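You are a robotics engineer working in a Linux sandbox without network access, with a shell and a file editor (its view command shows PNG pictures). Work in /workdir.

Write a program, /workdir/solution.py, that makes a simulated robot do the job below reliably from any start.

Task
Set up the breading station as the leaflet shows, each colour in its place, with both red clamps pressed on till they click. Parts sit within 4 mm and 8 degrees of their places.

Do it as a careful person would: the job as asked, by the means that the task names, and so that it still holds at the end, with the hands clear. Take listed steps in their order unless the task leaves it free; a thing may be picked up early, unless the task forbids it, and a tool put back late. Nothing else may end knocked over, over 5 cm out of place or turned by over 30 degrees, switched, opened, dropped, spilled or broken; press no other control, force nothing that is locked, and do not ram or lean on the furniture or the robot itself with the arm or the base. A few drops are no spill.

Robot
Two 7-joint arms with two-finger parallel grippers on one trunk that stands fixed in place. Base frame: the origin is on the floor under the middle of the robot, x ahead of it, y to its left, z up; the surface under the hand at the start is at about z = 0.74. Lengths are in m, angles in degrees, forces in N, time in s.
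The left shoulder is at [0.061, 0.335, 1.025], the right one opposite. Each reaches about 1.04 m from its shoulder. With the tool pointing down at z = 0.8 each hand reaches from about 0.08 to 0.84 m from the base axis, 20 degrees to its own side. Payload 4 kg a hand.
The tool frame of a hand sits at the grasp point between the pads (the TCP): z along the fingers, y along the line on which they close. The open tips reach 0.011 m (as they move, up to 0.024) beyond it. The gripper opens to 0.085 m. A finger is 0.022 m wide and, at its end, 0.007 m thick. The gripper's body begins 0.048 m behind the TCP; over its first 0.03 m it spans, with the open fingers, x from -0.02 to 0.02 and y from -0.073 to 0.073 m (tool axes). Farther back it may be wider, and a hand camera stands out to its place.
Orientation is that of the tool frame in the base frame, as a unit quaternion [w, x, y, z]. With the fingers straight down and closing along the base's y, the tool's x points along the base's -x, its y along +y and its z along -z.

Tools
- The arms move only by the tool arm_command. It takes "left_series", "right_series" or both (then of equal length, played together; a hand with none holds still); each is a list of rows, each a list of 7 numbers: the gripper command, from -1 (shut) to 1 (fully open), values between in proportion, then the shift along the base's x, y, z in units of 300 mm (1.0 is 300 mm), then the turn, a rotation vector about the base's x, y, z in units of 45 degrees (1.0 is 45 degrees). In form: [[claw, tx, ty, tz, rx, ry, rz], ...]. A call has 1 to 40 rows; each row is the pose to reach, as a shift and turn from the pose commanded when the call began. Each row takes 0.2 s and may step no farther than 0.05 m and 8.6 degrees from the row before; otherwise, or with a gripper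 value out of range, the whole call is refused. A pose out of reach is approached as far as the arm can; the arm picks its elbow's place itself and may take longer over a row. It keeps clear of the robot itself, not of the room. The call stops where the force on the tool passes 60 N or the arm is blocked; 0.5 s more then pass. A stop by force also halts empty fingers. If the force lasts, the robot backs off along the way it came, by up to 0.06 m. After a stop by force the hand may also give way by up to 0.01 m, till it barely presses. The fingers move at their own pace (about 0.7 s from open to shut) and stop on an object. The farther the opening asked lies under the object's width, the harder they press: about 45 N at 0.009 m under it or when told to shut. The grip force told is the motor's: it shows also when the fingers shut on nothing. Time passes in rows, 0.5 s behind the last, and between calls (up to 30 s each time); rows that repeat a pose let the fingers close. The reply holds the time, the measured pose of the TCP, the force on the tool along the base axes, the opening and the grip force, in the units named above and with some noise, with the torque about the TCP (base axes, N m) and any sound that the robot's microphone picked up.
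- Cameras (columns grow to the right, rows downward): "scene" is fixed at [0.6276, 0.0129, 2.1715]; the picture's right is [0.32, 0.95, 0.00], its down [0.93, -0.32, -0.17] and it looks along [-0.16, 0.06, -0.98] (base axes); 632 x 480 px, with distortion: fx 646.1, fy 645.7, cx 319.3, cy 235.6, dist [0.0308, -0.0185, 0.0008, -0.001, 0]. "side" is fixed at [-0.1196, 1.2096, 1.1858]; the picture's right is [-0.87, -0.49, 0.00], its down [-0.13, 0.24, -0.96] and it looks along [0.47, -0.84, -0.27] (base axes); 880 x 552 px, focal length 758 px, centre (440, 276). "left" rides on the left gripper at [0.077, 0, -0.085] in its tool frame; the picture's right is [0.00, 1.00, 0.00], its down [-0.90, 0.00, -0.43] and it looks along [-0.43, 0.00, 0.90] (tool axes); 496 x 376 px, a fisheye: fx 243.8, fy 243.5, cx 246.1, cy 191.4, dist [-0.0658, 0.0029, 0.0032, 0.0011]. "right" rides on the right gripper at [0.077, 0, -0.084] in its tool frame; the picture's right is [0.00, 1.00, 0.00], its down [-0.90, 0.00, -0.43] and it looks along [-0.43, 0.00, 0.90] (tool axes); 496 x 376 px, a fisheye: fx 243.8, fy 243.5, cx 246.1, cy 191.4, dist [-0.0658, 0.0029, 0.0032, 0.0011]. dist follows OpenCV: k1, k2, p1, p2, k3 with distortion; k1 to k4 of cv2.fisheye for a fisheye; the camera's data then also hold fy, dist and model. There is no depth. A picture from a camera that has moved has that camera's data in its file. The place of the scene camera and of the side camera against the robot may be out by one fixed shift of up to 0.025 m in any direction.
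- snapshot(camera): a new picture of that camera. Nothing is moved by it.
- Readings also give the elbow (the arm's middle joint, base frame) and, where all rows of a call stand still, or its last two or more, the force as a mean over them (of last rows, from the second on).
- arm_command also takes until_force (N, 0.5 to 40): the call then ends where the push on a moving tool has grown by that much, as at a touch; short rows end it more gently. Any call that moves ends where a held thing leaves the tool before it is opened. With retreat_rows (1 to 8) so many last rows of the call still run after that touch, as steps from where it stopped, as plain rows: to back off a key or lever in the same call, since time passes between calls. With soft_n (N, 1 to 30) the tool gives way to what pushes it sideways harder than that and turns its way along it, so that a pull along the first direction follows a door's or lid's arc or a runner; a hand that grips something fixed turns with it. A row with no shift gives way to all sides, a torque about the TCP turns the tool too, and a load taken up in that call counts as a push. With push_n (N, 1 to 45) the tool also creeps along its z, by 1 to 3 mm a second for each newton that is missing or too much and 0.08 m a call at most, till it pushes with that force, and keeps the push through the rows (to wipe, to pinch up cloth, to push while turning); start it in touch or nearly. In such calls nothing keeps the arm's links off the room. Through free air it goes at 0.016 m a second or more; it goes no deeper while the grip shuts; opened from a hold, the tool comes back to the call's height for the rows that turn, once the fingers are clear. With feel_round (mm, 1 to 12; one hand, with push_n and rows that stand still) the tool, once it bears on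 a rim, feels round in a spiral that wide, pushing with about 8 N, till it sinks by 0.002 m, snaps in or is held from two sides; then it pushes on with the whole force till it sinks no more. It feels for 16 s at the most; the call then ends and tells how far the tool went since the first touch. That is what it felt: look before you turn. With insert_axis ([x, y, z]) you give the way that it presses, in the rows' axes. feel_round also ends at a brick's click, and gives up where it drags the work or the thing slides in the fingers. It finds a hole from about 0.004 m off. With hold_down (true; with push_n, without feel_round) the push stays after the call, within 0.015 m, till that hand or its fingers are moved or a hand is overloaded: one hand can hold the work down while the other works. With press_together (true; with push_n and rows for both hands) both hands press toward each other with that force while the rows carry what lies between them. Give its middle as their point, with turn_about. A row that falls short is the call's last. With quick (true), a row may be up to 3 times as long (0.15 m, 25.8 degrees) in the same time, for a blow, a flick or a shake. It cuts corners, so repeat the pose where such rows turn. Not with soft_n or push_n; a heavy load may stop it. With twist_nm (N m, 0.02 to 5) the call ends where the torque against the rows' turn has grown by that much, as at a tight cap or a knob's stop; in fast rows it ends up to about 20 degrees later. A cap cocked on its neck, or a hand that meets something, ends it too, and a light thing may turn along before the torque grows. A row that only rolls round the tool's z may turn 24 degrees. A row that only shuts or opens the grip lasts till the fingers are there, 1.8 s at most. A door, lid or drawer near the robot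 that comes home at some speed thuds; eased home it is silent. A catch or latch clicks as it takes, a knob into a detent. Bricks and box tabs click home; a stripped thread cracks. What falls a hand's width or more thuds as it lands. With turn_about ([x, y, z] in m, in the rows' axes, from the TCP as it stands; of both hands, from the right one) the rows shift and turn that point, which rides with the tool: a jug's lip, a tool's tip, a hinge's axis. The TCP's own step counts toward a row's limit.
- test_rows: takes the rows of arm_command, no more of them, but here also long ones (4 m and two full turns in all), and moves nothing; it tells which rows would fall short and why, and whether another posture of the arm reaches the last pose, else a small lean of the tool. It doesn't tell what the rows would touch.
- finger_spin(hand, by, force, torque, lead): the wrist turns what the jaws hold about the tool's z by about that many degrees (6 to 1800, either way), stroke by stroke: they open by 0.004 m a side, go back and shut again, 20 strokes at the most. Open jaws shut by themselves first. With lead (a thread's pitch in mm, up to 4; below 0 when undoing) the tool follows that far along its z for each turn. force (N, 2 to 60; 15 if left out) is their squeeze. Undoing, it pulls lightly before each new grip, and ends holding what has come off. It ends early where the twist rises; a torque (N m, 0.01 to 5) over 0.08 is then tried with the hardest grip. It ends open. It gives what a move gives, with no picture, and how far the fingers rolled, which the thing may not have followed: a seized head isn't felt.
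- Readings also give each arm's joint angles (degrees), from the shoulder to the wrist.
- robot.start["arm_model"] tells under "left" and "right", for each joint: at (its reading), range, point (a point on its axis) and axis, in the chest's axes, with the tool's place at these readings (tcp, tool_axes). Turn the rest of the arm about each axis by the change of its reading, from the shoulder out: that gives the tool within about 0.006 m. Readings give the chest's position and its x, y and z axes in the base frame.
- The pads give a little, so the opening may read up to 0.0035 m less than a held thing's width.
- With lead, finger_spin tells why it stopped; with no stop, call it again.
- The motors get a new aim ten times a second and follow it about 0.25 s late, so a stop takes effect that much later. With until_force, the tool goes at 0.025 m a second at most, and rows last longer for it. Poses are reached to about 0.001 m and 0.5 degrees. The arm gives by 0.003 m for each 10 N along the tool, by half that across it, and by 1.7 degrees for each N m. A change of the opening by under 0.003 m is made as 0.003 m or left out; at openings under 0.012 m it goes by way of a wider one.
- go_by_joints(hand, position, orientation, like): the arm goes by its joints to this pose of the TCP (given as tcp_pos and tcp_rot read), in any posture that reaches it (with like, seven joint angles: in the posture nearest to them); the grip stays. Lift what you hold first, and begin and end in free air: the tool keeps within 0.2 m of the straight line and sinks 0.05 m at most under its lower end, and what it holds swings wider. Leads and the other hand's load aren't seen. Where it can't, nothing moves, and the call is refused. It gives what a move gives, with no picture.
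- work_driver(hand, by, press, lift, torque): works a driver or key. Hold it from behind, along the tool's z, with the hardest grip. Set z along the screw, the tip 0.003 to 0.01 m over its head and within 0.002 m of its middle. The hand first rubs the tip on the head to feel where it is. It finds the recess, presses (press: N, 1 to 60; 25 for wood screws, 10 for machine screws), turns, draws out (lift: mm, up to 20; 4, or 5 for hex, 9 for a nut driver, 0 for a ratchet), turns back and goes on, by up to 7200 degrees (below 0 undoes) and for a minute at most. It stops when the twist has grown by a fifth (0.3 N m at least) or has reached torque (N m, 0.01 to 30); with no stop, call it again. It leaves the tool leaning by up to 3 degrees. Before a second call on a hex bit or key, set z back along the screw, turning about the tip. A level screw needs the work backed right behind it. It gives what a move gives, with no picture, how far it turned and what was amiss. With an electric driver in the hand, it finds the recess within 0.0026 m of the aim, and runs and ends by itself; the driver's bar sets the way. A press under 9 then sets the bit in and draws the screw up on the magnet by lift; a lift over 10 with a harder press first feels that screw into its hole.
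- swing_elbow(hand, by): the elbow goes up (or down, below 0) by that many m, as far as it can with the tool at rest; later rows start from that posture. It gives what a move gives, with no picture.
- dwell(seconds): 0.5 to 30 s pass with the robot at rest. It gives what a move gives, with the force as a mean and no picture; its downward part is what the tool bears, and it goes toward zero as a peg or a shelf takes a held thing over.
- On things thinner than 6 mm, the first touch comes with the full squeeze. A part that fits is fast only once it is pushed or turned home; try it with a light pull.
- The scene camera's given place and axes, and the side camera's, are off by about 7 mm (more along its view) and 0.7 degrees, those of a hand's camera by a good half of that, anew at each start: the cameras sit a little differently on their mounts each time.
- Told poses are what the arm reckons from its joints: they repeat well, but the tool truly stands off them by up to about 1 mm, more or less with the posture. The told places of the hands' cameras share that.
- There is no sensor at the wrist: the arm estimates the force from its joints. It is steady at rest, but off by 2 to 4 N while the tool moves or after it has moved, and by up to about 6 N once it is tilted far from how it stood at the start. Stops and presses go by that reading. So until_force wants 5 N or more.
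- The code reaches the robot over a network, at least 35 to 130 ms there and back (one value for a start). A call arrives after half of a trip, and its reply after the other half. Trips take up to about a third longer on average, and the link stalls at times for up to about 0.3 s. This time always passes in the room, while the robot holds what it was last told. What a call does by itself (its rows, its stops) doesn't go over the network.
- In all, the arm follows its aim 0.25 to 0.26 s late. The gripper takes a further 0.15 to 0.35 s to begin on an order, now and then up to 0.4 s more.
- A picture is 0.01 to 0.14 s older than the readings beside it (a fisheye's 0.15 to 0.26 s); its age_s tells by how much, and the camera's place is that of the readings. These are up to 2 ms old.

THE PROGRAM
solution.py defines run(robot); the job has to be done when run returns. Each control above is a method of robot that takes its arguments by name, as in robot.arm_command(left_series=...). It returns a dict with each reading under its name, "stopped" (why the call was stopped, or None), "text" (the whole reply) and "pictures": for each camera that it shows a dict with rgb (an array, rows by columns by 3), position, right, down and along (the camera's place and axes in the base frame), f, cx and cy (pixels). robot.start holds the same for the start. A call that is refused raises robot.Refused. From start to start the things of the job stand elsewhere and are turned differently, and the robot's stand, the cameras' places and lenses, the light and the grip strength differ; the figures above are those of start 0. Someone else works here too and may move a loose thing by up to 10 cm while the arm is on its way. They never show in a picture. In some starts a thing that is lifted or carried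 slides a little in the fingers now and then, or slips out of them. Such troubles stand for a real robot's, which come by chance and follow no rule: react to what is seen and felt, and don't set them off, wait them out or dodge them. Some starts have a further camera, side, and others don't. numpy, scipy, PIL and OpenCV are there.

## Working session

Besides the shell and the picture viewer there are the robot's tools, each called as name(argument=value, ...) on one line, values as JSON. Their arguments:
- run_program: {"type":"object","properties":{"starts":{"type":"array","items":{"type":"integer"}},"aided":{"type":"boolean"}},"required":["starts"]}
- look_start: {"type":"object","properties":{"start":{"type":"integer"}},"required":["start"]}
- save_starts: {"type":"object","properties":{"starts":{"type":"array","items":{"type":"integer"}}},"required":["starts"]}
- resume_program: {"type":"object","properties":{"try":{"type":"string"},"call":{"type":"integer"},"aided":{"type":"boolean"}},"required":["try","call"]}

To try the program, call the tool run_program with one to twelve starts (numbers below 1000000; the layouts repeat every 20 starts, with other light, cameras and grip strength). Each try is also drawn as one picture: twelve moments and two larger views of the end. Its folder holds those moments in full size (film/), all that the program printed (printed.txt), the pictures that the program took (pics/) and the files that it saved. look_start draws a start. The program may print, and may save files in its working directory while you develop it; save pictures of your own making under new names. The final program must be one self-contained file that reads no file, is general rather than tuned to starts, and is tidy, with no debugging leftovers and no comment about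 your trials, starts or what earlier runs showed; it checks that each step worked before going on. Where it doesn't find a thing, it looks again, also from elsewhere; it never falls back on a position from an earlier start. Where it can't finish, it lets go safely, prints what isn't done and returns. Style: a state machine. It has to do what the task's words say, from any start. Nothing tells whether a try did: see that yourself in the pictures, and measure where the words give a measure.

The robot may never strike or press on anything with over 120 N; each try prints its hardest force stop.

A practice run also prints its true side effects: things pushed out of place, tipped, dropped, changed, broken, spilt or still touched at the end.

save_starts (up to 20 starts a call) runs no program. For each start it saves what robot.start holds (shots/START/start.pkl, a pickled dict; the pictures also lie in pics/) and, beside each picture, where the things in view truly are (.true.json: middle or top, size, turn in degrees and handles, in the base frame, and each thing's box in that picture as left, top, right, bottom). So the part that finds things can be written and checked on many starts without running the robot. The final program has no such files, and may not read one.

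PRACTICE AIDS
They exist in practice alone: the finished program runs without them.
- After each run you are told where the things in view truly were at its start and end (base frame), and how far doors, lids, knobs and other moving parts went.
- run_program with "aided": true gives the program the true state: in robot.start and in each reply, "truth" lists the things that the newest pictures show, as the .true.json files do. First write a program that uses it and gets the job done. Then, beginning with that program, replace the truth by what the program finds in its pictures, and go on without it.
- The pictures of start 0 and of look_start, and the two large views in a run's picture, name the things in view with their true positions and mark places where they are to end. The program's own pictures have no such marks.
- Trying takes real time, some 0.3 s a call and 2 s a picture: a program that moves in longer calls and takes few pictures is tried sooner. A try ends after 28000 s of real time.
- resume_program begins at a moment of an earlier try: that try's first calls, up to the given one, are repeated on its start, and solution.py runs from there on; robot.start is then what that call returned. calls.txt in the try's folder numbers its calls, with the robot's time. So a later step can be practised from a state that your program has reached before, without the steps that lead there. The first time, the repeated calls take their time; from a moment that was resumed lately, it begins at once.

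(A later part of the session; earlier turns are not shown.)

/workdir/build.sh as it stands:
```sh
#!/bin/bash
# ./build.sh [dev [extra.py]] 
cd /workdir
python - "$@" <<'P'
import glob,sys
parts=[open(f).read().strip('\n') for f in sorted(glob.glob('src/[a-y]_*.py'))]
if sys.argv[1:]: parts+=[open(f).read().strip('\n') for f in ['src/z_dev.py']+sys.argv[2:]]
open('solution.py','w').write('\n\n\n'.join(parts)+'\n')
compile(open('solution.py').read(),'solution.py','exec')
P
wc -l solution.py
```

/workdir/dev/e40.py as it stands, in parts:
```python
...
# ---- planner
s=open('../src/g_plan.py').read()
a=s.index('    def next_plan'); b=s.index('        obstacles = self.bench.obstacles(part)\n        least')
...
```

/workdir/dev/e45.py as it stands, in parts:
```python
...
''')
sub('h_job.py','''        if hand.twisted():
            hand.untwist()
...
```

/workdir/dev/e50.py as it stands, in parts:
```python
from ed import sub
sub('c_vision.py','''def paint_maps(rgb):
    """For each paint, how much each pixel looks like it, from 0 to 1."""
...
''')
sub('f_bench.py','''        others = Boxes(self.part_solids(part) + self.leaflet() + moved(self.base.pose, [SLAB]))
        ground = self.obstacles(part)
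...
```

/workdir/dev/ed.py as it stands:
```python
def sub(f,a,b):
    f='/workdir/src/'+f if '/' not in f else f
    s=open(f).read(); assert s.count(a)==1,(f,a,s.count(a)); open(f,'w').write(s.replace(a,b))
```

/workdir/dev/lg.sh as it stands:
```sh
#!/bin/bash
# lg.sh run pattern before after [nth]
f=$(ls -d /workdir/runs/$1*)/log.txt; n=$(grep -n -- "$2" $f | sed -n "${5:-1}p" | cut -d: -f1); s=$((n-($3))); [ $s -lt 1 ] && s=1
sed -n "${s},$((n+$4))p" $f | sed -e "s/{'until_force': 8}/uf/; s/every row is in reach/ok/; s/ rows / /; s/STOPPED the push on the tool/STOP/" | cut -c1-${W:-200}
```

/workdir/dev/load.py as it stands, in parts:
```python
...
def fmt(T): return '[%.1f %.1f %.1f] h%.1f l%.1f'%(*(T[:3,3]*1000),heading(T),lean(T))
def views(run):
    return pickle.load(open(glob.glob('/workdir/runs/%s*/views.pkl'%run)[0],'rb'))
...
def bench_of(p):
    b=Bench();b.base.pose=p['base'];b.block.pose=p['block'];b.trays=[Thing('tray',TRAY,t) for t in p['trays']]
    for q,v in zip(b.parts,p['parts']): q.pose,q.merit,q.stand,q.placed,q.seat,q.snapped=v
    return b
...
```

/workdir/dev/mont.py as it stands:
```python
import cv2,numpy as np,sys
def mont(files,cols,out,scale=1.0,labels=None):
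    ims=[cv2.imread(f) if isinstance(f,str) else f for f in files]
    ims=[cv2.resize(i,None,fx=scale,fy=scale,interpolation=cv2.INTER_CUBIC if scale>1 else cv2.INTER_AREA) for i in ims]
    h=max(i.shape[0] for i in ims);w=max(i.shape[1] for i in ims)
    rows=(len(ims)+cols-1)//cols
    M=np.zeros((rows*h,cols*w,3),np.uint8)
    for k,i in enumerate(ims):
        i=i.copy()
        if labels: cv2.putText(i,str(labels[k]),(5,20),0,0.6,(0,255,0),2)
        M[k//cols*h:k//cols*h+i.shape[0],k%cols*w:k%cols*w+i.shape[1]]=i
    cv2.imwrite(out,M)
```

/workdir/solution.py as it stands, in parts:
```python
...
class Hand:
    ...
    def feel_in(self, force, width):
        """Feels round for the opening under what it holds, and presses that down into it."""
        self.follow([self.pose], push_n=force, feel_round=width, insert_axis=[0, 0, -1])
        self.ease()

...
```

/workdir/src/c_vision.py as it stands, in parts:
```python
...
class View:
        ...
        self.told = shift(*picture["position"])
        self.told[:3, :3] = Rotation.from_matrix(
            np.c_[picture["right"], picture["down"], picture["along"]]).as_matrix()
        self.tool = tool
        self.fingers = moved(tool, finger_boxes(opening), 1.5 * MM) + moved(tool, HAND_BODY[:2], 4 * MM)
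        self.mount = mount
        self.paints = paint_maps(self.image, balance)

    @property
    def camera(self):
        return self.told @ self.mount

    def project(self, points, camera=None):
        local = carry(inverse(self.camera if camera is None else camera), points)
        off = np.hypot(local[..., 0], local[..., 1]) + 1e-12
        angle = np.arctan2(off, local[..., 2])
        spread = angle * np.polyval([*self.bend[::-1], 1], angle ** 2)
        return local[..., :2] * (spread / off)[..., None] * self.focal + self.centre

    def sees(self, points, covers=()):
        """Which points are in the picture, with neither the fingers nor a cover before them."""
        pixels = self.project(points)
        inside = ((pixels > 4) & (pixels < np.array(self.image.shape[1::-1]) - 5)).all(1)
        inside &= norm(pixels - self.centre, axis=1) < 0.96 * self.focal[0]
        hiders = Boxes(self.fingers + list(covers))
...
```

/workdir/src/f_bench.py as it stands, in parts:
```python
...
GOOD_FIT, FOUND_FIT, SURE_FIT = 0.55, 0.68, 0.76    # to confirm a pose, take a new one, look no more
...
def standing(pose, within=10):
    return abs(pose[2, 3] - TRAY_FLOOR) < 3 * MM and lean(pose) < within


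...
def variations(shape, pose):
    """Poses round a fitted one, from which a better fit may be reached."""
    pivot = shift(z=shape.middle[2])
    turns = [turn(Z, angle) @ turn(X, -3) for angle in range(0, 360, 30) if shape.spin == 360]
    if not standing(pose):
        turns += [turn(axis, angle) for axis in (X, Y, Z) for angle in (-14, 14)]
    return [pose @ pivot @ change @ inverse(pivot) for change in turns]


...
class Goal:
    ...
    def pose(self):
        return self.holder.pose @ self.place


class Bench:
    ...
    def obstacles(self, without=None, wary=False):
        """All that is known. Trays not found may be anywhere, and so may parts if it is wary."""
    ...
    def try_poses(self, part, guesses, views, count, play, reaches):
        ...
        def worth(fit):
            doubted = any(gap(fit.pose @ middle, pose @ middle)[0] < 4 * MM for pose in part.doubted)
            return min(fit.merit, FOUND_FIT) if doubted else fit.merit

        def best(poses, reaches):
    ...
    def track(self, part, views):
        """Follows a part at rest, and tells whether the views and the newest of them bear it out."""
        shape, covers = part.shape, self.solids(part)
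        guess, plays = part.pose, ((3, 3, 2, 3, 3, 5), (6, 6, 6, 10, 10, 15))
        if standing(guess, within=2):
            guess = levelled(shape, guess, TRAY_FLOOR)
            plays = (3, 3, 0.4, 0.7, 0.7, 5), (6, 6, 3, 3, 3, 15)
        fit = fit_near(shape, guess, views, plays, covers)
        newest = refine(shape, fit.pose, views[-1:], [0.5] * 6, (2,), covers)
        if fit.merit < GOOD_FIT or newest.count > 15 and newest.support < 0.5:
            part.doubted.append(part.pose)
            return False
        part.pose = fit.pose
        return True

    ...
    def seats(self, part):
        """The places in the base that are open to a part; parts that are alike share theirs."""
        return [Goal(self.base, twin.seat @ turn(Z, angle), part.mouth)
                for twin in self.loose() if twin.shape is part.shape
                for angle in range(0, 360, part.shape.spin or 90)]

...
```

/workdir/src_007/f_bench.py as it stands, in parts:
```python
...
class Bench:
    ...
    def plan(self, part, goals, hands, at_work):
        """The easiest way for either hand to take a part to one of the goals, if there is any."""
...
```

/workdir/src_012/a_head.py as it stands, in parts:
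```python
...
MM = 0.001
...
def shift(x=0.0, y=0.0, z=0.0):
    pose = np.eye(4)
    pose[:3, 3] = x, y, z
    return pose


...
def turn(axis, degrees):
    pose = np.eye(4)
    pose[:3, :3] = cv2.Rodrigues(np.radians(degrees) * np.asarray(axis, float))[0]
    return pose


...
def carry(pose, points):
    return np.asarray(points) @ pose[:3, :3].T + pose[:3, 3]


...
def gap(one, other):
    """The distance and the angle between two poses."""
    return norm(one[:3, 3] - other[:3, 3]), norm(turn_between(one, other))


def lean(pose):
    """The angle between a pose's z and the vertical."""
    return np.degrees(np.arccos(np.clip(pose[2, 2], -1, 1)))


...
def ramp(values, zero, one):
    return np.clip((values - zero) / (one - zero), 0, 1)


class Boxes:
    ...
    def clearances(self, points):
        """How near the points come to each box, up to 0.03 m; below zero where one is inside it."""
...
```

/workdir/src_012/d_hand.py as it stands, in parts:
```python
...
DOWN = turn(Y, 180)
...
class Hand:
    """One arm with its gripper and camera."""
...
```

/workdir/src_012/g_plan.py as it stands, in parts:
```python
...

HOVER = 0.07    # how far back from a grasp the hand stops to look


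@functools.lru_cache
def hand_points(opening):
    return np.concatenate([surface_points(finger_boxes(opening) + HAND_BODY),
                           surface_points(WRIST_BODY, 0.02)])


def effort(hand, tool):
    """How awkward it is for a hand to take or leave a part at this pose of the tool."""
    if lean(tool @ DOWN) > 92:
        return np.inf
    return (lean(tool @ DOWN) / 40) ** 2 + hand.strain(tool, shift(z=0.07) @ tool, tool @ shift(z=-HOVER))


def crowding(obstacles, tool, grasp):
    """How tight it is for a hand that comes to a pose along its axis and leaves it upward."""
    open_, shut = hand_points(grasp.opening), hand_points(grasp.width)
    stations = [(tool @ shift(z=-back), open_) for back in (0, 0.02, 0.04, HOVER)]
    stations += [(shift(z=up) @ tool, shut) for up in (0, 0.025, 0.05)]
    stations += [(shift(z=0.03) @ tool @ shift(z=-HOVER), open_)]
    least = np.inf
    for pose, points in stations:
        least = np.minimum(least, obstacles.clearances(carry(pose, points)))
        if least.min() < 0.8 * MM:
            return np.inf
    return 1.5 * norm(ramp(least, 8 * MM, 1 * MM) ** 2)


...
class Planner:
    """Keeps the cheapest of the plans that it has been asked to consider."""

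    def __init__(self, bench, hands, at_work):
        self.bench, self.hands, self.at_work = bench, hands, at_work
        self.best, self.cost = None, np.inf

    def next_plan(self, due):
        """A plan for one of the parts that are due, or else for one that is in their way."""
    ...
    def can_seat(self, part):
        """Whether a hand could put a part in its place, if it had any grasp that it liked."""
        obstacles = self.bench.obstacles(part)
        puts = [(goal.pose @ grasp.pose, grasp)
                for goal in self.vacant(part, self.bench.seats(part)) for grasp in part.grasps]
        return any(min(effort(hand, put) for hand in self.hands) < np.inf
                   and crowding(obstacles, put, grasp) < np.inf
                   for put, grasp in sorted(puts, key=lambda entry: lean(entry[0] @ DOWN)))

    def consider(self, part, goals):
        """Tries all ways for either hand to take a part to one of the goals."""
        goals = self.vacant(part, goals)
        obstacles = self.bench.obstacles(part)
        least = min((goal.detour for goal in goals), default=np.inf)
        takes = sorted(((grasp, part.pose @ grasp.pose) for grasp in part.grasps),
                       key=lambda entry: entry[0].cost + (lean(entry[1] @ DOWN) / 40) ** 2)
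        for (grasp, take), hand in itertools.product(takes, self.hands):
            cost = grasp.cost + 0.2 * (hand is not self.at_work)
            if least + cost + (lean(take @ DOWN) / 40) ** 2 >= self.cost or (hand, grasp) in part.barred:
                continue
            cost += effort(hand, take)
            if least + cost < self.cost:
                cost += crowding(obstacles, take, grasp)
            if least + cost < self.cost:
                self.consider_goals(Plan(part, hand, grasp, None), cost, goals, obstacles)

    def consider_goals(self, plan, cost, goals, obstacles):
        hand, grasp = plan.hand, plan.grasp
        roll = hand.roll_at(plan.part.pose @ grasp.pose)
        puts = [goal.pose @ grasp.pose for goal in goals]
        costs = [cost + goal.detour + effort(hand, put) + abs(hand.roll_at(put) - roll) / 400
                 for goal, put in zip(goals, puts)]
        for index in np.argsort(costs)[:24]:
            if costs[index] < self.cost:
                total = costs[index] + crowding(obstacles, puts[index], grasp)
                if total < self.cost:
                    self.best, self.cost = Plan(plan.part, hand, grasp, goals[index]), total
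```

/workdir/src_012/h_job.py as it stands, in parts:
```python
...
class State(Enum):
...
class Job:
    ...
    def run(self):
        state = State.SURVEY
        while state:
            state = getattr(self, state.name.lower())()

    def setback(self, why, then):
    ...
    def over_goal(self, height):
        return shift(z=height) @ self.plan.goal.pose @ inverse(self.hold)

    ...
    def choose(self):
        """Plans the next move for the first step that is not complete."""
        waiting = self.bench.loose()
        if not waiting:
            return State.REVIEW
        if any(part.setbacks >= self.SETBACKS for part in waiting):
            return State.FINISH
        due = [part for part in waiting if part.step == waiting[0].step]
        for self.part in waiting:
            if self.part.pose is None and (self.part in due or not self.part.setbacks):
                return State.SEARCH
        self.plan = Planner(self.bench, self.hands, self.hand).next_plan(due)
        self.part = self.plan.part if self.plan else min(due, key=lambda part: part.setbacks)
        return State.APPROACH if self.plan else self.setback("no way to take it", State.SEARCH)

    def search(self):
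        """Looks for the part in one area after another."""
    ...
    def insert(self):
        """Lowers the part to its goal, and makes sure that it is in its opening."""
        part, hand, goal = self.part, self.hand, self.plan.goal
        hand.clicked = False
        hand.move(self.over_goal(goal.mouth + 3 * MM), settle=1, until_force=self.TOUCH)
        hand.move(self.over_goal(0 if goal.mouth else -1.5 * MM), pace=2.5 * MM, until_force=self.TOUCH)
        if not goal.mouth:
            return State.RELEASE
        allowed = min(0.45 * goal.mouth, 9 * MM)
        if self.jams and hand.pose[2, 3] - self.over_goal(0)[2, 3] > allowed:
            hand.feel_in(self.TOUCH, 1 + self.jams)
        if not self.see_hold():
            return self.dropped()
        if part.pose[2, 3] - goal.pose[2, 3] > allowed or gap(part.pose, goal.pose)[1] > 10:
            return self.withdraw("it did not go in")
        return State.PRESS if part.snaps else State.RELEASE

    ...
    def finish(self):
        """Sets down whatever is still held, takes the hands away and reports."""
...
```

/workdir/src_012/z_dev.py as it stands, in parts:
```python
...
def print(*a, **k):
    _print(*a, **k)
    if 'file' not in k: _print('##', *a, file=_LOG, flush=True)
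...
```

View /workdir/view/a.png

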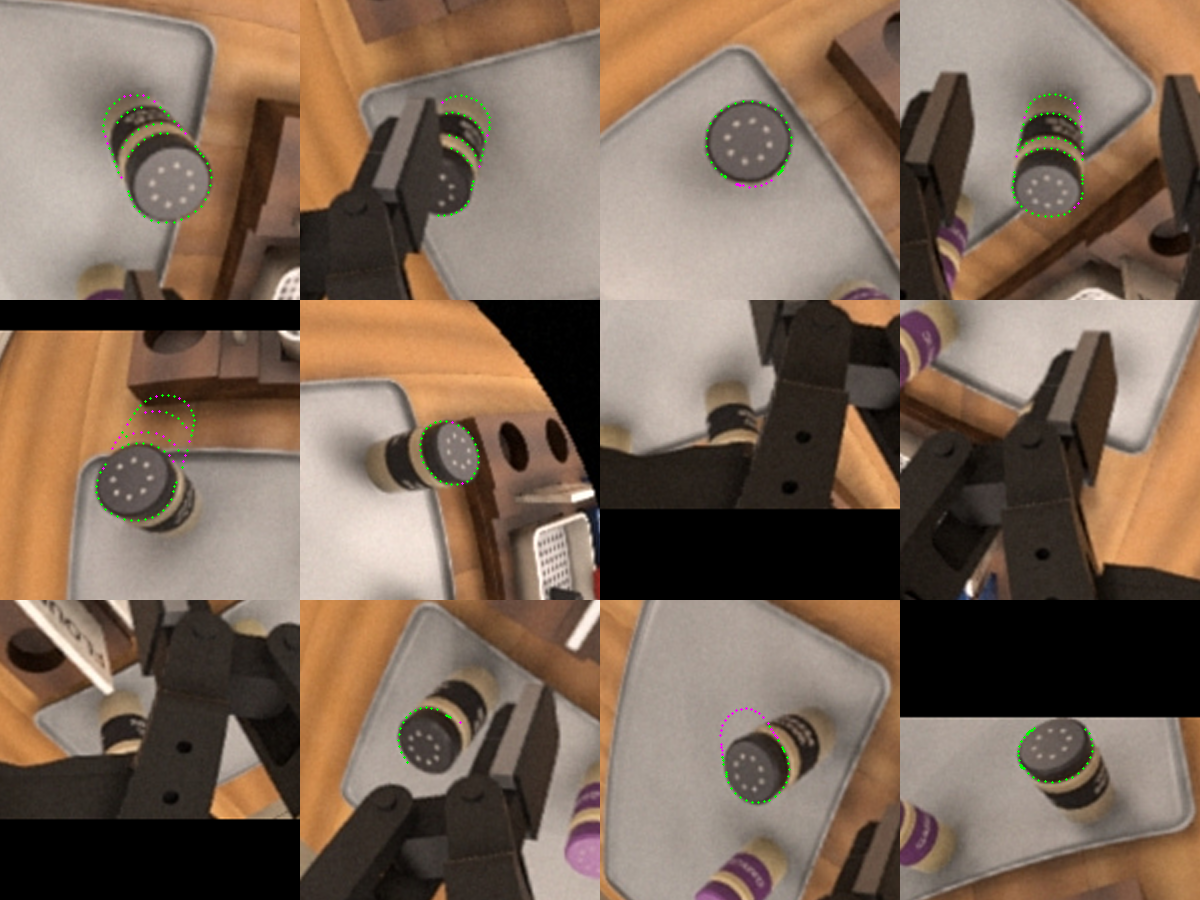

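```bash
cd /workdir; export OMP_NUM_THREADS=1 OPENBLAS_NUM_THREADS=1; cat > dev/e51.py <<'E'
from ed import sub
sub('c_vision.py','''    @property
    def merit(self):
        shown = min(1, self.count / (12 + 18 * self.views))
        return self.support * np.sqrt(ramp(self.colour, 0, 0.6)) * shown
''','''    @property
    def outline(self):
        """The support, counted for less where little of the shape shows."""
        return self.support * min(1, self.count / (12 + 18 * self.views))

    @property
    def merit(self):
        return self.outline * np.sqrt(ramp(self.colour, 0, 0.6))
''')
sub('f_bench.py','''        if fit.merit < GOOD_FIT or newest.count > 15 and newest.support < 0.5:
''','''        if fit.outline < GOOD_FIT or fit.colour < 0.1 or newest.count > 15 and newest.support < 0.5:
''')
sub('f_bench.py','''            doubted = any(gap(fit.pose @ middle, pose @ middle)[0] < 4 * MM for pose in part.doubted)
            return min(fit.merit, FOUND_FIT) if doubted else fit.merit
''','''            doubts = sum(gap(fit.pose @ middle, pose @ middle)[0] < 4 * MM for pose in part.doubted)
            return fit.merit - 0.06 * doubts
''')
sub('f_bench.py','''    turns = [turn(Z, angle) @ turn(X, -3) for angle in range(0, 360, 30) if shape.spin == 360]
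    if not standing(pose):
        turns += [turn(axis, angle) for axis in (X, Y, Z) for angle in (-14, 14)]
''','''    rolls = range(0, 360, 30 if standing(pose) else 15) if shape.spin == 360 else ()
    turns = [turn(Z, angle) @ turn(X, -3) for angle in rolls]
    if not standing(pose):
        turns += [turn(axis, angle) for axis in (X, Y, Z) for angle in (-14, 14)]
''')
sub('h_job.py','''        self.part = self.plan.part if self.plan else min(due, key=lambda part: part.setbacks)
        return State.APPROACH if self.plan else self.setback("no way to take it", State.SEARCH)
''','''        if self.plan:
            self.part = self.plan.part
            return State.APPROACH
        lying = [part for part in waiting if part.pose is not None and not standing(part.pose)]
        self.part = min(due + lying, key=lambda part: part.setbacks)
        return self.setback("to be looked at anew, as no move was found", State.SEARCH)
''')
E
cd dev && python e51.py; cd ..;  W=190 dev/lg.sh 012_start415 "## clamp" 3 30 | grep -v "^   [0-9]* t[0-9]* . [0-9]*  ->"; grep -h "plan clamp" runs/012*/log.txt runs/010*/log.txt| cut -c1-130
```

```text
   seat clamp True 0.4 mm 0.8 deg
== choose clamp real 1881
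   plan None
## clamp: no way to take it
== search clamp real 1885
   245 swing_elbow right j[-37, 20, 39, 87, -12, 78, -78] 
   247 view 88
   249 view 89
   251 view 90
   253 view 91
   found clamp [272.5 -379.6 744.6] h2.3 l2.6 sup 0.90 n 143 col 0.99 merit 0.90
   identify missing: [] trays ['[417.2 382.4 740.0] h178.3 l0.1', '[423.3 -277.5 740.0] h1.9 l0.2'] block [390.8 -341.8 744.3] h91.8 l0.0
   seat clamp False 512.5 mm 91.7 deg
== choose clamp real 1929
   plan clamp [272.5 -379.6 744.6] h2.3 l2.6 right cost 4.60 grasp [1.6 -0.0 34.5] h180 l5 goal base [411.5 110.7 800.0] h90.6 l0.0 detour 0.0
== approach clamp real 1931
   254 test_rows ok
   256 view 92
      fit kept [272.8 -380.6 745.1] h2.2 l1.8 sup 0.96 n 42 col 0.98 merit 0.96 sh [ 0.1 -1.1  0.6] tn [ 0.5 -0.9 -0.2] tries 1
   track clamp True newest 0.97 n 42
   258 view 93
      fit kept [272.6 -380.1 743.8] h2.1 l0.3 sup 0.89 n 84 col 0.99 merit 0.89 sh [-0.5  0.6 -0.2] tn [-0.3  0.  -0. ] tries 1
   track clamp True newest 0.89 n 42
== grasp clamp real 1947
   260 t536 r 11 uf -> [0.2739, -0.3799, 0.7782] F[-2.1, 0.2, -0.3] w40.8 j[-8, 28, 4, 143, -2, 14, 16]  
   261 view 94
   plan clamp [378.1 -392.5 744.6] h90.0 l2.9 right cost 1.23 grasp [-0.0 -1.4 28.6] h90 l5 goal base [453.4 64.1 800.5] h88.4 l0.
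   plan clamp [435.5 -392.5 744.4] h90.0 l0.8 right cost 2.71 grasp [0.0 7.4 28.6] h-90 l5 goal base [449.7 -60.1 800.4] h-91.6 l0
   plan clamp [377.4 -342.0 743.7] h89.4 l1.0 right cost 1.04 grasp [-0.0 -0.0 28.6] h90 l0 goal base [511.5 -12.3 799.6] h91.9 l0
   plan clamp [428.5 -317.2 743.7] h66.8 l0.6 right cost 1.21 grasp [0.0 1.4 28.6] h-90 l5 goal base [507.5 112.0 799.9] h91.9 l0.
   plan clamp [376.5 -343.2 742.9] h91.0 l3.1 right cost 1.25 grasp [-0.0 -1.4 28.6] h90 l5 goal base [515.8 -5.7 799.7] h86.8 l0.
   plan clamp [434.0 -342.4 742.8] h91.0 l0.1 right cost 3.74 grasp [0.0 7.4 28.6] h-90 l5 goal base [522.3 118.0 799.8] h86.8 l0.
   plan clamp [376.3 -342.0 743.5] h89.9 l1.3 right cost 1.20 grasp [-0.0 -0.0 28.6] h90 l0 goal base [536.6 -16.2 799.4] h91.2 l0
   plan clamp [434.3 -342.0 743.0] h89.8 l1.4 right cost 3.57 grasp [0.0 1.4 28.6] h-90 l5 goal base [533.9 108.1 799.8] h91.2 l0.
   plan clamp [274.8 -217.6 743.2] h2.5 l0.5 left cost 2.70 grasp [0.0 -0.0 34.6] h180 l0 goal base [398.1 208.0 800.1] h93.3 l0.0
   plan clamp [335.4 -243.6 743.5] h89.9 l1.4 left cost 3.43 grasp [6.0 0.0 34.6] h0 l0 goal base [405.3 84.1 799.7] h93.3 l0.0 de
   plan clamp [322.7 -340.3 744.0] h102.5 l1.3 left cost 2.18 grasp [6.2 0.0 33.5] h0 l20 goal base [412.0 -12.0 799.6] h90.7 l0.0
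   plan clamp [272.5 -379.6 744.6] h2.3 l2.6 right cost 4.60 grasp [1.6 -0.0 34.5] h180 l5 goal base [411.5 110.7 800.0] h90.6 l0.
   plan clamp [334.9 -376.4 743.7] h113.8 l1.3 right cost 1.73 grasp [-0.0 -2.9 32.9] h-90 l10 goal base [451.7 55.2 800.0] h-91.0
   plan clamp [384.9 -392.2 743.7] h89.9 l0.7 right cost 3.72 grasp [0.0 7.4 28.6] h-90 l5 goal base [449.3 -68.9 800.1] h-90.9 l0
   plan clamp [427.8 -244.0 744.1] h90.0 l0.6 right cost 0.42 grasp [-0.0 -0.0 28.6] h90 l0 goal base [510.0 84.9 800.2] h89.2 l0.
   plan clamp [480.7 -220.8 744.1] h21.4 l0.7 left cost 2.78 grasp [-3.1 0.0 29.8] h0 l10 goal base [510.8 208.5 800.1] h89.2 l0.0
   plan clamp [369.1 -329.1 743.4] h87.1 l1.2 right cost 1.96 grasp [-0.0 0.0 30.1] h0 l0 goal base [426.9 -17.8 800.0] h93.0 l0.2
   plan clamp [314.7 -356.2 743.4] h0.8 l0.5 right cost 2.20 grasp [1.6 -0.0 30.0] h180 l5 goal base [420.5 106.6 799.4] h92.9 l0.
   plan clamp [314.7 -356.2 743.4] h0.8 l0.5 right cost 2.50 grasp [3.1 0.0 34.3] h0 l10 goal base [420.5 106.6 799.4] h92.9 l0.2 
   plan clamp [273.6 -400.6 743.6] h92.4 l1.0 right cost 2.84 grasp [-0.0 -5.7 32.1] h-90 l20 goal base [396.3 61.6 799.8] h-90.1 
   plan clamp [331.6 -398.3 743.7] h92.6 l1.2 right cost 2.62 grasp [-6.2 0.0 33.5] h0 l20 goal base [395.9 -62.1 799.7] h-90.1 l0
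   plan clamp [276.5 -392.7 744.1] h90.5 l1.2 right cost 2.51 grasp [-0.0 -5.7 32.1] h-90 l20 goal base [517.8 66.1 799.7] h-88.7 
   plan clamp [276.5 -392.7 744.1] h90.5 l1.2 right cost 2.95 grasp [-9.0 0.0 32.2] h0 l30 goal base [520.6 -57.8 799.7] h91.3 l0.
   plan clamp [276.5 -392.7 744.1] h90.5 l1.2 left cost 3.14 grasp [6.2 0.0 33.5] h0 l20 goal base [520.6 -57.8 799.7] h91.3 l0.2 
   plan clamp [333.3 -369.4 743.8] h168.3 l0.6 right cost 4.99 grasp [6.0 -0.0 30.1] h180 l0 goal base [517.7 67.6 799.4] h91.5 l0
   plan clamp [327.1 -443.8 744.1] h89.7 l2.2 right cost 1.62 grasp [-0.0 -2.9 28.4] h-90 l10 goal base [425.6 6.8 799.8] h-90.3 l
   plan clamp [384.7 -443.8 744.1] h89.9 l0.5 right cost 2.97 grasp [0.0 7.4 28.6] h-90 l5 goal base [424.9 -117.0 799.8] h-90.2 l
   plan clamp [333.9 -243.3 742.7] h90.2 l0.6 left cost 1.20 grasp [3.1 0.0 34.3] h0 l10 goal base [404.6 83.9 800.1] h93.3 l0.1 d
   plan clamp [273.2 -217.5 742.4] h3.3 l1.1 left cost 1.23 grasp [1.6 0.0 34.5] h0 l5 goal base [397.4 207.7 800.1] h93.3 l0.1 de
   plan clamp [273.2 -217.5 742.4] h3.3 l1.1 left cost 1.23 grasp [1.6 -0.0 34.5] h180 l5 goal base [397.4 207.7 800.1] h93.3 l0.1
   plan clamp [333.9 -243.3 742.7] h90.2 l0.6 left cost 1.38 grasp [3.1 -0.0 34.3] h180 l10 goal base [404.8 83.8 800.0] h93.3 l0.
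   plan clamp [426.7 -442.9 744.2] h90.1 l1.7 right cost 0.69 grasp [-0.0 -0.0 28.6] h90 l0 goal base [551.6 -113.8 799.8] h89.5 l
   plan clamp [484.2 -442.9 743.5] h89.9 l1.2 right cost 2.50 grasp [0.0 2.9 32.9] h-90 l10 goal base [552.6 10.1 799.5] h89.5 l0.
   plan clamp [425.9 -241.8 743.7] h90.2 l2.5 right cost 0.83 grasp [0.0 1.4 28.6] h90 l5 goal base [508.0 86.2 799.6] h89.2 l0.0 
   plan clamp [479.4 -219.0 743.6] h21.8 l1.0 left cost 2.71 grasp [-6.2 0.0 33.5] h0 l20 goal base [509.5 210.4 799.5] h89.2 l0.0
   plan clamp [479.4 -219.0 743.6] h21.8 l1.0 right cost 3.29 grasp [0.0 8.3 30.9] h90 l30 goal base [509.5 210.4 799.5] h89.2 l0.
```

```bash
cd /workdir/dev; export OMP_NUM_THREADS=1 OPENBLAS_NUM_THREADS=1; cat t27.py; cat > t54.py <<'E'
from load import *
class R: start=pickle.load(open('/workdir/shots/1/start.pkl','rb'))
hands=[Hand(R,'left'),Hand(R,'right')]
V=views('012_start415');b=bench_of(V[88]);b0=bench_of(V[87])
k=[i for i,p in enumerate(b.parts) if p.name=='clamp' and not p.placed][0];p=b.parts[k];p.pose=b0.parts[k].pose;print(fmt(p.pose))
ob=b.obstacles(p)
names=[]
for g in p.grasps:
    take=p.pose@g.pose;e=[effort(h,take) for h in hands]
    if min(e)<np.inf:
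        cl=[ob.clearances(carry(take@shift(z=-k),hand_points(g.opening))) for k in (0,.02,.04,.07)];cl=np.min(cl,0)
        put=[min(effort(h,go.pose@g.pose) for go in b.seats(p)) for h in hands]
        if cl.min()>-.004: print('w%.0f'%(g.width*1e3),(g.pose[:3,3]*1e3).round(),'lean %.0f'%lean(take@DOWN),np.round(e,1),np.round(put,1),'clear %.1f'%(cl.min()*1e3),(ob.middle[cl.argmin()]*1e3).round(),(ob.half[cl.argmin()]*1e3).round())
E
python t54.py | head -50
```

```text
from load import *
class R: start=pickle.load(open('../shots/1/start.pkl','rb'))
def tfmt(T): return '[%.1f %.1f %.1f] h%.0f l%.0f' % (*(T[:3, 3] * 1000), heading(T @ DOWN), lean(T @ DOWN))
def state(run):
    P,base,block,trays=pickle.load(open('state%s.pkl'%run,'rb'));b=Bench();b.base.pose=base;b.block.pose=block;b.trays=[Thing('tray',TRAY,t) for t in trays]
    for p,(T,m,s) in zip(b.parts,P): p.pose,p.merit,p.stand=T,m,s
    return b
hands=[Hand(R,'left'),Hand(R,'right')]
def play(b,n=30):
    at=None
    while b.loose() and n:
        n-=1;w=b.loose();due=[p for p in w if p.step==w[0].step];t=time.time()
        pl=Planner(b,hands,at);plan=pl.next_plan(due)
        if not plan: print('  NO PLAN',[p.name for p in due],'%.1fs'%(time.time()-t));return
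        p=plan.part;at=plan.hand
        print('  %-14s %s %-5s cost %.2f grasp %s -> %s %s detour %.1f %.1fs'%(p.name,fmt(p.pose),at.name,pl.cost,tfmt(plan.grasp.pose),plan.goal.holder.name,fmt(plan.goal.pose),plan.goal.detour,time.time()-t),flush=True)
        p.pose=plan.goal.pose
        if not plan.goal.detour: p.snapped=p.snaps;assert b.check_seat(p)
if __name__=='__main__':
  for run in sys.argv[1:]:
    print(run);b=state(run)
    for p in b.parts:
        if p.pose is None:
            if run=='205': p.pose=spot(303.8,399,744)@turn(Z,177)
            else:
                V=views('007_start'+run);b.hunt(p,Overhead([mv(V[i]) for i in range(21,25)],(.48,b.base.pose[1,3]-.35),.28))
    play(b)
[272.6 -379.7 743.7] h2.0 l1.3
w40 [ -0. -11.  25.] lean 40 [inf 1.1] [1.6 inf] clear 0.3 [ 246. -283.  746.] [  3. 115.   6.]
w40 [-0. -8. 26.] lean 30 [inf 1.2] [0.6 2. ] clear 1.0 [ 246. -283.  746.] [  3. 115.   6.]
w40 [-0. -6. 28.] lean 20 [inf 2.1] [0.2 0.3] clear 1.0 [ 246. -283.  746.] [  3. 115.   6.]
w40 [ 0.  3. 28.] lean 10 [2.9 inf] [0.2 0.1] clear 1.1 [ 246. -283.  746.] [  3. 115.   6.]
w40 [ 0.  6. 28.] lean 20 [1.4 inf] [0.5 0.3] clear 1.0 [ 246. -283.  746.] [  3. 115.   6.]
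w40 [ 0.  8. 26.] lean 30 [1.7 inf] [0.9 2. ] clear 1.0 [ 246. -283.  746.] [  3. 115.   6.]
w40 [ 0. 11. 25.] lean 40 [3.  3.7] [1.9 inf] clear 0.4 [ 246. -283.  746.] [  3. 115.   6.]
w40 [ 0. 11. 25.] lean 40 [3. 3.] [1.6 inf] clear 0.4 [ 246. -283.  746.] [  3. 115.   6.]
w40 [ 0.  8. 26.] lean 30 [1.9 inf] [0.6 2. ] clear 1.0 [ 246. -283.  746.] [  3. 115.   6.]
w40 [ 0.  6. 28.] lean 20 [1.8 inf] [0.2 0.3] clear 1.0 [ 246. -283.  746.] [  3. 115.   6.]
w40 [ 0.  3. 28.] lean 10 [3.4 inf] [0.1 0.1] clear 1.1 [ 246. -283.  746.] [  3. 115.   6.]
w40 [-0. -6. 28.] lean 20 [inf 2.3] [0.5 0.3] clear 1.0 [ 246. -283.  746.] [  3. 115.   6.]
w40 [-0. -8. 26.] lean 30 [inf 1.6] [0.9 2. ] clear 1.0 [ 246. -283.  746.] [  3. 115.   6.]
w40 [ -0. -11.  25.] lean 40 [inf 1.6] [1.9 inf] clear 0.3 [ 246. -283.  746.] [  3. 115.   6.]
w40 [ -0. -11.  29.] lean 40 [inf 1.1] [1.7 inf] clear 1.0 [ 246. -283.  746.] [  3. 115.   6.]
w40 [-0. -8. 31.] lean 30 [inf 1.2] [0.6 2. ] clear 1.1 [ 246. -283.  746.] [  3. 115.   6.]
w40 [-0. -6. 32.] lean 20 [inf 2.1] [0.2 0.3] clear 1.1 [ 246. -283.  746.] [  3. 115.   6.]
w40 [ 0.  3. 33.] lean 10 [2.9 inf] [0.2 0.1] clear 2.3 [ 246. -283.  746.] [  3. 115.   6.]
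w40 [ 0.  6. 32.] lean 20 [1.4 inf] [0.5 0.3] clear 1.2 [ 246. -283.  746.] [  3. 115.   6.]
w40 [ 0.  8. 31.] lean 30 [1.6 inf] [0.9 2. ] clear 1.1 [ 246. -283.  746.] [  3. 115.   6.]
w40 [ 0. 11. 29.] lean 40 [3.  3.7] [1.9 inf] clear 1.1 [ 246. -283.  746.] [  3. 115.   6.]
w40 [ 0. 11. 29.] lean 40 [3.  3.1] [1.7 inf] clear 1.1 [ 246. -283.  746.] [  3. 115.   6.]
w40 [ 0.  8. 31.] lean 30 [1.9 inf] [0.6 2. ] clear 1.1 [ 246. -283.  746.] [  3. 115.   6.]
w40 [ 0.  6. 32.] lean 20 [1.8 inf] [0.2 0.3] clear 1.2 [ 246. -283.  746.] [  3. 115.   6.]
w40 [ 0.  3. 33.] lean 10 [3.4 inf] [0.1 0.1] clear 2.3 [ 246. -283.  746.] [  3. 115.   6.]
w40 [-0. -6. 32.] lean 20 [inf 2.2] [0.5 0.3] clear 1.1 [ 246. -283.  746.] [  3. 115.   6.]
w40 [-0. -8. 31.] lean 30 [inf 1.6] [0.9 2. ] clear 1.1 [ 246. -283.  746.] [  3. 115.   6.]
w40 [ -0. -11.  29.] lean 40 [inf 1.6] [1.9 inf] clear 1.0 [ 246. -283.  746.] [  3. 115.   6.]
w40 [ -0. -17.  25.] lean 40 [inf 1.1] [1.8 inf] clear -1.0 [ 427. -389.  746.] [180.   3.   6.]
w40 [ -0. -14.  26.] lean 30 [inf 1.1] [0.6 2.2] clear -2.2 [ 427. -389.  746.] [180.   3.   6.]
w40 [ -0. -12.  28.] lean 20 [inf  2.] [0.2 0.4] clear -2.5 [ 427. -389.  746.] [180.   3.   6.]
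w40 [-0. -3. 28.] lean 10 [3.2 inf] [0.2 0.1] clear 1.1 [ 246. -283.  746.] [  3. 115.   6.]
w40 [-0. -0. 28.] lean 20 [1.4 inf] [0.5 0.3] clear 1.0 [ 246. -283.  746.] [  3. 115.   6.]
w40 [ 0.  2. 26.] lean 30 [1.7 inf] [0.9 1.8] clear 1.0 [ 246. -283.  746.] [  3. 115.   6.]
w40 [ 0.  5. 25.] lean 40 [3.  3.8] [1.8 inf] clear 0.4 [ 246. -283.  746.] [  3. 115.   6.]
w40 [ 0.  5. 25.] lean 40 [3.  3.2] [1.5 inf] clear 0.4 [ 246. -283.  746.] [  3. 115.   6.]
w40 [ 0.  2. 26.] lean 30 [1.9 inf] [0.6 1.8] clear 1.0 [ 246. -283.  746.] [  3. 115.   6.]
w40 [ 0. -0. 28.] lean 20 [1.8 inf] [0.2 0.3] clear 1.0 [ 246. -283.  746.] [  3. 115.   6.]
w40 [ 0. -3. 28.] lean 10 [3.7 inf] [0.1 0.1] clear 1.1 [ 246. -283.  746.] [  3. 115.   6.]
w40 [ -0. -12.  28.] lean 20 [inf 2.1] [0.5 0.4] clear -2.5 [ 427. -389.  746.] [180.   3.   6.]
w40 [ -0. -14.  26.] lean 30 [inf 1.5] [0.9 2.2] clear -2.2 [ 427. -389.  746.] [180.   3.   6.]
w40 [ -0. -17.  25.] lean 40 [inf 1.6] [ 2. inf] clear -1.0 [ 427. -389.  746.] [180.   3.   6.]
w40 [ -0. -17.  29.] lean 40 [inf 1.1] [1.8 inf] clear -0.6 [ 427. -389.  746.] [180.   3.   6.]
w40 [ -0. -14.  31.] lean 30 [inf 1.1] [0.6 2.2] clear 0.1 [ 427. -389.  746.] [180.   3.   6.]
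w40 [ -0. -12.  32.] lean 20 [inf 1.9] [0.2 0.4] clear 1.1 [ 427. -389.  746.] [180.   3.   6.]
w40 [-0. -3. 33.] lean 10 [3.3 inf] [0.2 0.1] clear 2.3 [ 246. -283.  746.] [  3. 115.   6.]
w40 [-0. -0. 32.] lean 20 [1.4 inf] [0.5 0.3] clear 1.2 [ 246. -283.  746.] [  3. 115.   6.]
w40 [ 0.  2. 31.] lean 30 [1.6 inf] [0.9 1.8] clear 1.1 [ 246. -283.  746.] [  3. 115.   6.]
w40 [ 0.  5. 29.] lean 40 [3.  3.8] [1.8 inf] clear 1.1 [ 246. -283.  746.] [  3. 115.   6.]Exception ignored on flushing sys.stdout:
BrokenPipeError: [Errno 32] Broken pipe
```

```bash
cd /workdir; for s in 408 409; do W=230 dev/lg.sh 012_start$s "## clamp" 12 26 | grep -v " view \|holder" | sed 's/ j\[[^]]*\]//; s/ sh \[.*//' ; done
```

```text
   229 t468 r 1  -> [0.5181, -0.0051, 0.8616] F[0.0, 0.9, 1.2] w40.0  
   230 t470 r 5 uf -> [0.517, -0.0053, 0.8466] F[0.0, 1.0, 0.8] w40.0  
      fit kept [514.9 -5.9 818.2] h86.6 l0.4 sup 0.79 n 28 col 0.98 merit 0.74
      fit kept [555.6 53.9 739.8] h-93.2 l0.0 sup 0.95 n 164 col 0.41 merit 0.79
== insert clamp real 1858
   232 t472 r 2 uf -> [0.5168, -0.0053, 0.8449] F[-0.3, 1.5, -0.3] w40.0  
   233 t474 r 9 uf -> [0.5168, -0.0056, 0.8409] F[-0.4, 1.7, 1.1] w40.0 STOPPED stopped in row 5 (right hand): the force on the tool changed by as much as  
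      fit kept [514.9 -6.1 812.6] h86.6 l0.3 sup 0.79 n 28 col 0.98 merit 0.74
   235 t475 r 4  -> [0.5173, -0.0053, 0.8513] F[0.1, 0.0, -0.5] w40.0  
## clamp: it did not go in
== carry clamp real 1872
   236 t478 r 6  -> [0.5169, -0.0054, 0.8813] F[1.0, 1.3, 0.4] w40.0  
      fit kept [515.1 -6.0 852.9] h87.2 l0.3 sup 0.76 n 28 col 0.98 merit 0.71
      fit kept [555.6 53.8 739.7] h-93.2 l0.0 sup 0.98 n 217 col 0.54 merit 0.93
   238 t479 r 1  -> [0.5169, -0.0053, 0.8612] F[0.4, 0.7, 0.0] w40.0  
   239 t481 r 5 uf -> [0.5167, -0.0053, 0.8467] F[0.5, 0.7, 1.4] w40.0  
      fit kept [515.1 -5.9 818.2] h86.6 l0.1 sup 0.79 n 28 col 0.98 merit 0.74
      fit kept [555.7 53.8 739.8] h-93.2 l0.0 sup 0.96 n 166 col 0.40 merit 0.79
== insert clamp real 1886
   241 t483 r 2 uf -> [0.5172, -0.0053, 0.8449] F[0.6, 0.1, 0.9] w40.0  
   242 t484 r 9 uf -> [0.5175, -0.0057, 0.8407] F[0.4, -0.9, 1.0] w40.0 STOPPED stopped in row 5 (right hand): the force on the tool changed by as much as  
   243 t488 r 3 {'push_n': 8, 'feel_round': 2, 'insert_axis': [0, 0, -1]} -> [0.5176, -0.0062, 0.8301] F[0.4, 0.8, 0.9] w40.0 STOPPED stopped in row 3 (right hand): it sank and bears again, or is he
      fit kept [515.6 -6.8 801.7] h86.7 l0.3 sup 0.64 n 28 col 0.98 merit 0.60
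== press clamp real 1906
   245 t491 r 21 {'until_force': 20} -> [0.518, -0.0063, 0.8301] F[-0.3, 0.8, 1.4] w40.0 STOPPED stopped in row 10 (right hand): the force on the tool changed by as much as 
   246 t495 r 21 {'until_force': 40} -> [0.5177, -0.0068, 0.8288] F[-1.4, -0.4, 2.5] w40.0 STOPPED stopped in row 18 (right hand): the force on the tool changed by as much as heard: snap
== release clamp real 1933
   247 t497 r 2  -> [0.5183, -0.006, 0.8279] F[-0.2, 1.0, 0.9] w54.0  
   248 t498 r 3  -> [0.5198, -0.0062, 0.8482] F[-1.1, -0.6, 0.1] w54.0  
   249 t500 r 4  -> [0.5242, -0.0059, 0.8983] F[-0.8, 1.7, 0.0] w54.0  
== inspect clamp real 1942
   259 t474 r 1  -> [0.5336, 0.1083, 0.8612] F[-0.9, 0.2, 1.2] w40.0  
   260 t476 r 5 uf -> [0.5341, 0.1077, 0.8463] F[-0.9, -0.3, 1.5] w40.0  
      fit kept [535.4 107.9 817.9] h90.9 l0.3 sup 0.98 n 28 col 0.98 merit 0.91
      fit kept [573.6 46.8 739.2] h-88.9 l0.1 sup 0.82 n 95 col 0.50 merit 0.75
== insert clamp real 1912
   262 t477 r 2 uf -> [0.5337, 0.1077, 0.8437] F[0.2, -0.3, 2.6] w40.0  
   263 t479 r 9 uf -> [0.5334, 0.1078, 0.8416] F[-0.8, -0.9, 2.4] w40.0 STOPPED stopped in row 5 (right hand): the force on the tool changed by as much as  
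      fit kept [534.8 107.4 813.2] h91.4 l0.3 sup 0.96 n 28 col 0.98 merit 0.89
   265 t481 r 4  -> [0.5343, 0.108, 0.8504] F[-1.0, 0.2, 1.8] w40.0  
## clamp: it did not go in
== carry clamp real 1922
   266 t483 r 6  -> [0.5339, 0.1085, 0.8809] F[-0.2, 0.8, 1.0] w40.0  
      fit kept [535.1 108.4 852.5] h90.7 l0.4 sup 0.95 n 28 col 0.98 merit 0.89
      fit kept [573.5 46.7 739.2] h-88.9 l0.1 sup 0.85 n 104 col 0.50 merit 0.77
   268 t484 r 1  -> [0.5342, 0.1078, 0.8617] F[0.0, -0.5, 1.3] w40.0  
   269 t486 r 6 uf -> [0.5338, 0.1089, 0.8456] F[-0.2, -0.8, 1.4] w40.0  
      fit kept [535.1 108.7 817.0] h91.1 l0.1 sup 0.96 n 28 col 0.98 merit 0.89
      fit kept [573.6 46.8 739.1] h-88.9 l0.1 sup 0.80 n 93 col 0.50 merit 0.73
== insert clamp real 1939
   271 t488 r 2 uf -> [0.5347, 0.1081, 0.8441] F[-0.5, -0.3, 1.5] w40.0  
   272 t490 r 9 uf -> [0.5347, 0.1082, 0.8419] F[0.5, -0.2, 2.1] w40.0 STOPPED stopped in row 5 (right hand): the force on the tool changed by as much as  
   273 t495 r 3 {'push_n': 8, 'feel_round': 2, 'insert_axis': [0, 0, -1]} -> [0.5321, 0.1086, 0.8303] F[1.3, 1.1, 2.7] w40.0 STOPPED stopped in row 3 (right hand): it sank and bears again, or is hel
      fit kept [533.5 108.4 802.0] h91.3 l0.4 sup 0.94 n 28 col 0.98 merit 0.88
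== press clamp real 1967
   275 t499 r 21 {'until_force': 20} -> [0.5323, 0.108, 0.829] F[-0.4, 0.2, 1.7] w40.0 STOPPED stopped in row 11 (right hand): the force on the tool changed by as much as heard: snap
== release clamp real 1977
   276 t500 r 2  -> [0.5323, 0.1088, 0.8295] F[1.2, 1.3, 2.0] w54.1  
   277 t502 r 3  -> [0.5306, 0.1089, 0.8498] F[0.6, 0.6, 2.2] w54.1  
   278 t503 r 4  -> [0.5262, 0.1092, 0.8995] F[-1.5, 0.8, 0.5] w54.1  
== inspect clamp real 1987
```

```bash
cd /workdir; export OMP_NUM_THREADS=1 OPENBLAS_NUM_THREADS=1; cat > dev/e52.py <<'E'
from ed import sub
sub('g_plan.py','''HOVER = 0.07    # how far back from a grasp the hand stops to look
''','''HOVER = 0.07        # how far back from a grasp the hand stops to look
ROOM = 0.8 * MM     # what a hand needs between itself and other things
''')
sub('g_plan.py','''def crowding(obstacles, tool, grasp):
    """How tight it is for a hand that comes to a pose along its axis and leaves it upward."""
''','''def crowding(obstacles, tool, grasp, room):
    """How tight it is for a hand that comes to a pose along its axis and leaves it upward."""
''')
sub('g_plan.py','''        if least.min() < 0.8 * MM:
            return np.inf
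    return 1.5 * norm(ramp(least, 8 * MM, 1 * MM) ** 2)
''','''        if least.min() < room:
            return np.inf
    return 1.5 * norm(ramp(least, 8 * MM, 1 * MM) ** 2) + 3 * max(0, ROOM - least.min()) / MM
''')
sub('g_plan.py','''    def __init__(self, bench, hands, at_work):
        self.bench, self.hands, self.at_work = bench, hands, at_work
''','''    def __init__(self, bench, hands, at_work, room=ROOM):
        self.bench, self.hands, self.at_work, self.room = bench, hands, at_work, room
''')
sub('g_plan.py','crowding(obstacles, put, grasp)','crowding(obstacles, put, grasp, self.room)')
sub('g_plan.py','crowding(obstacles, take, grasp)','crowding(obstacles, take, grasp, self.room)')
sub('g_plan.py','crowding(obstacles, puts[index], grasp)','crowding(obstacles, puts[index], grasp, self.room)')
sub('h_job.py','''        self.plan = Planner(self.bench, self.hands, self.hand).next_plan(due)
        if self.plan:
            self.part = self.plan.part
            return State.APPROACH
''','''        squeeze = min(3, *(part.setbacks for part in due)) * MM
        for room in dict.fromkeys((ROOM, ROOM - squeeze)):
            self.plan = Planner(self.bench, self.hands, self.hand, room).next_plan(due)
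            if self.plan:
                self.part = self.plan.part
                return State.APPROACH
''')
sub('h_job.py','''        """Plans the next move for the first step that is not complete."""
''','''        """Plans the next move for the first step that is not complete. Where there is none, the
        parts are looked at anew, and then tighter grasps are allowed."""
''')
sub('h_job.py','''        if self.jams and hand.pose[2, 3] - self.over_goal(0)[2, 3] > allowed:
            hand.feel_in(self.TOUCH, 1 + self.jams)
''','''        if (part.snaps or self.jams) and hand.pose[2, 3] - self.over_goal(0)[2, 3] > allowed:
            hand.feel_in(self.TOUCH, max(2, 1 + self.jams))
''')
sub('h_job.py','''        while state:
            state = getattr(self, state.name.lower())()
''','''        try:
            while state is not State.FINISH:
                state = getattr(self, state.name.lower())()
        except (ArithmeticError, ValueError, cv2.error) as error:
            print(f"{state.name} could not go on: {error}")
        self.finish()
''')
E
cd dev && python e52.py; cd ..; ./build.sh; awk 'length>104{print FILENAME":"FNR": "length}' src/[a-y]*.py | tr '\n' ' '; awk 'length>100' solution.py | wc -l
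```

```text
1932 solution.py
src/b_shapes.py:88: 107 src/d_hand.py:48: 105 src/f_bench.py:102: 112 src/f_bench.py:120: 111 src/f_bench.py:121: 106 src/f_bench.py:212: 107 src/f_bench.py:298: 105 src/g_plan.py:17: 106 src/g_plan.py:96: 105 src/h_job.py:94: 106 src/h_job.py:107: 109 44
```

```bash
cd /workdir; export OMP_NUM_THREADS=1 OPENBLAS_NUM_THREADS=1; cd dev; timeout 500 python t27.py 313 2>&1 | cut -c1-150 | tail -19; cd ..; ./build.sh dev
```

```text
313
Traceback (most recent call last):
  File "/workdir/dev/t27.py", line 26, in <module>
    V=views('007_start'+run);b.hunt(p,Overhead([mv(V[i]) for i in range(21,25)],(.48,b.base.pose[1,3]-.35),.28))
  File "/workdir/dev/load.py", line 18, in views
    return pickle.load(open(glob.glob('/workdir/runs/%s*/views.pkl'%run)[0],'rb'))
                            ~~~~~~~~~~~~~~~~~~~~~~~~~~~~~~~~~~~~~~~~~~~~^^^
IndexError: list index out of range
2013 solution.py
```

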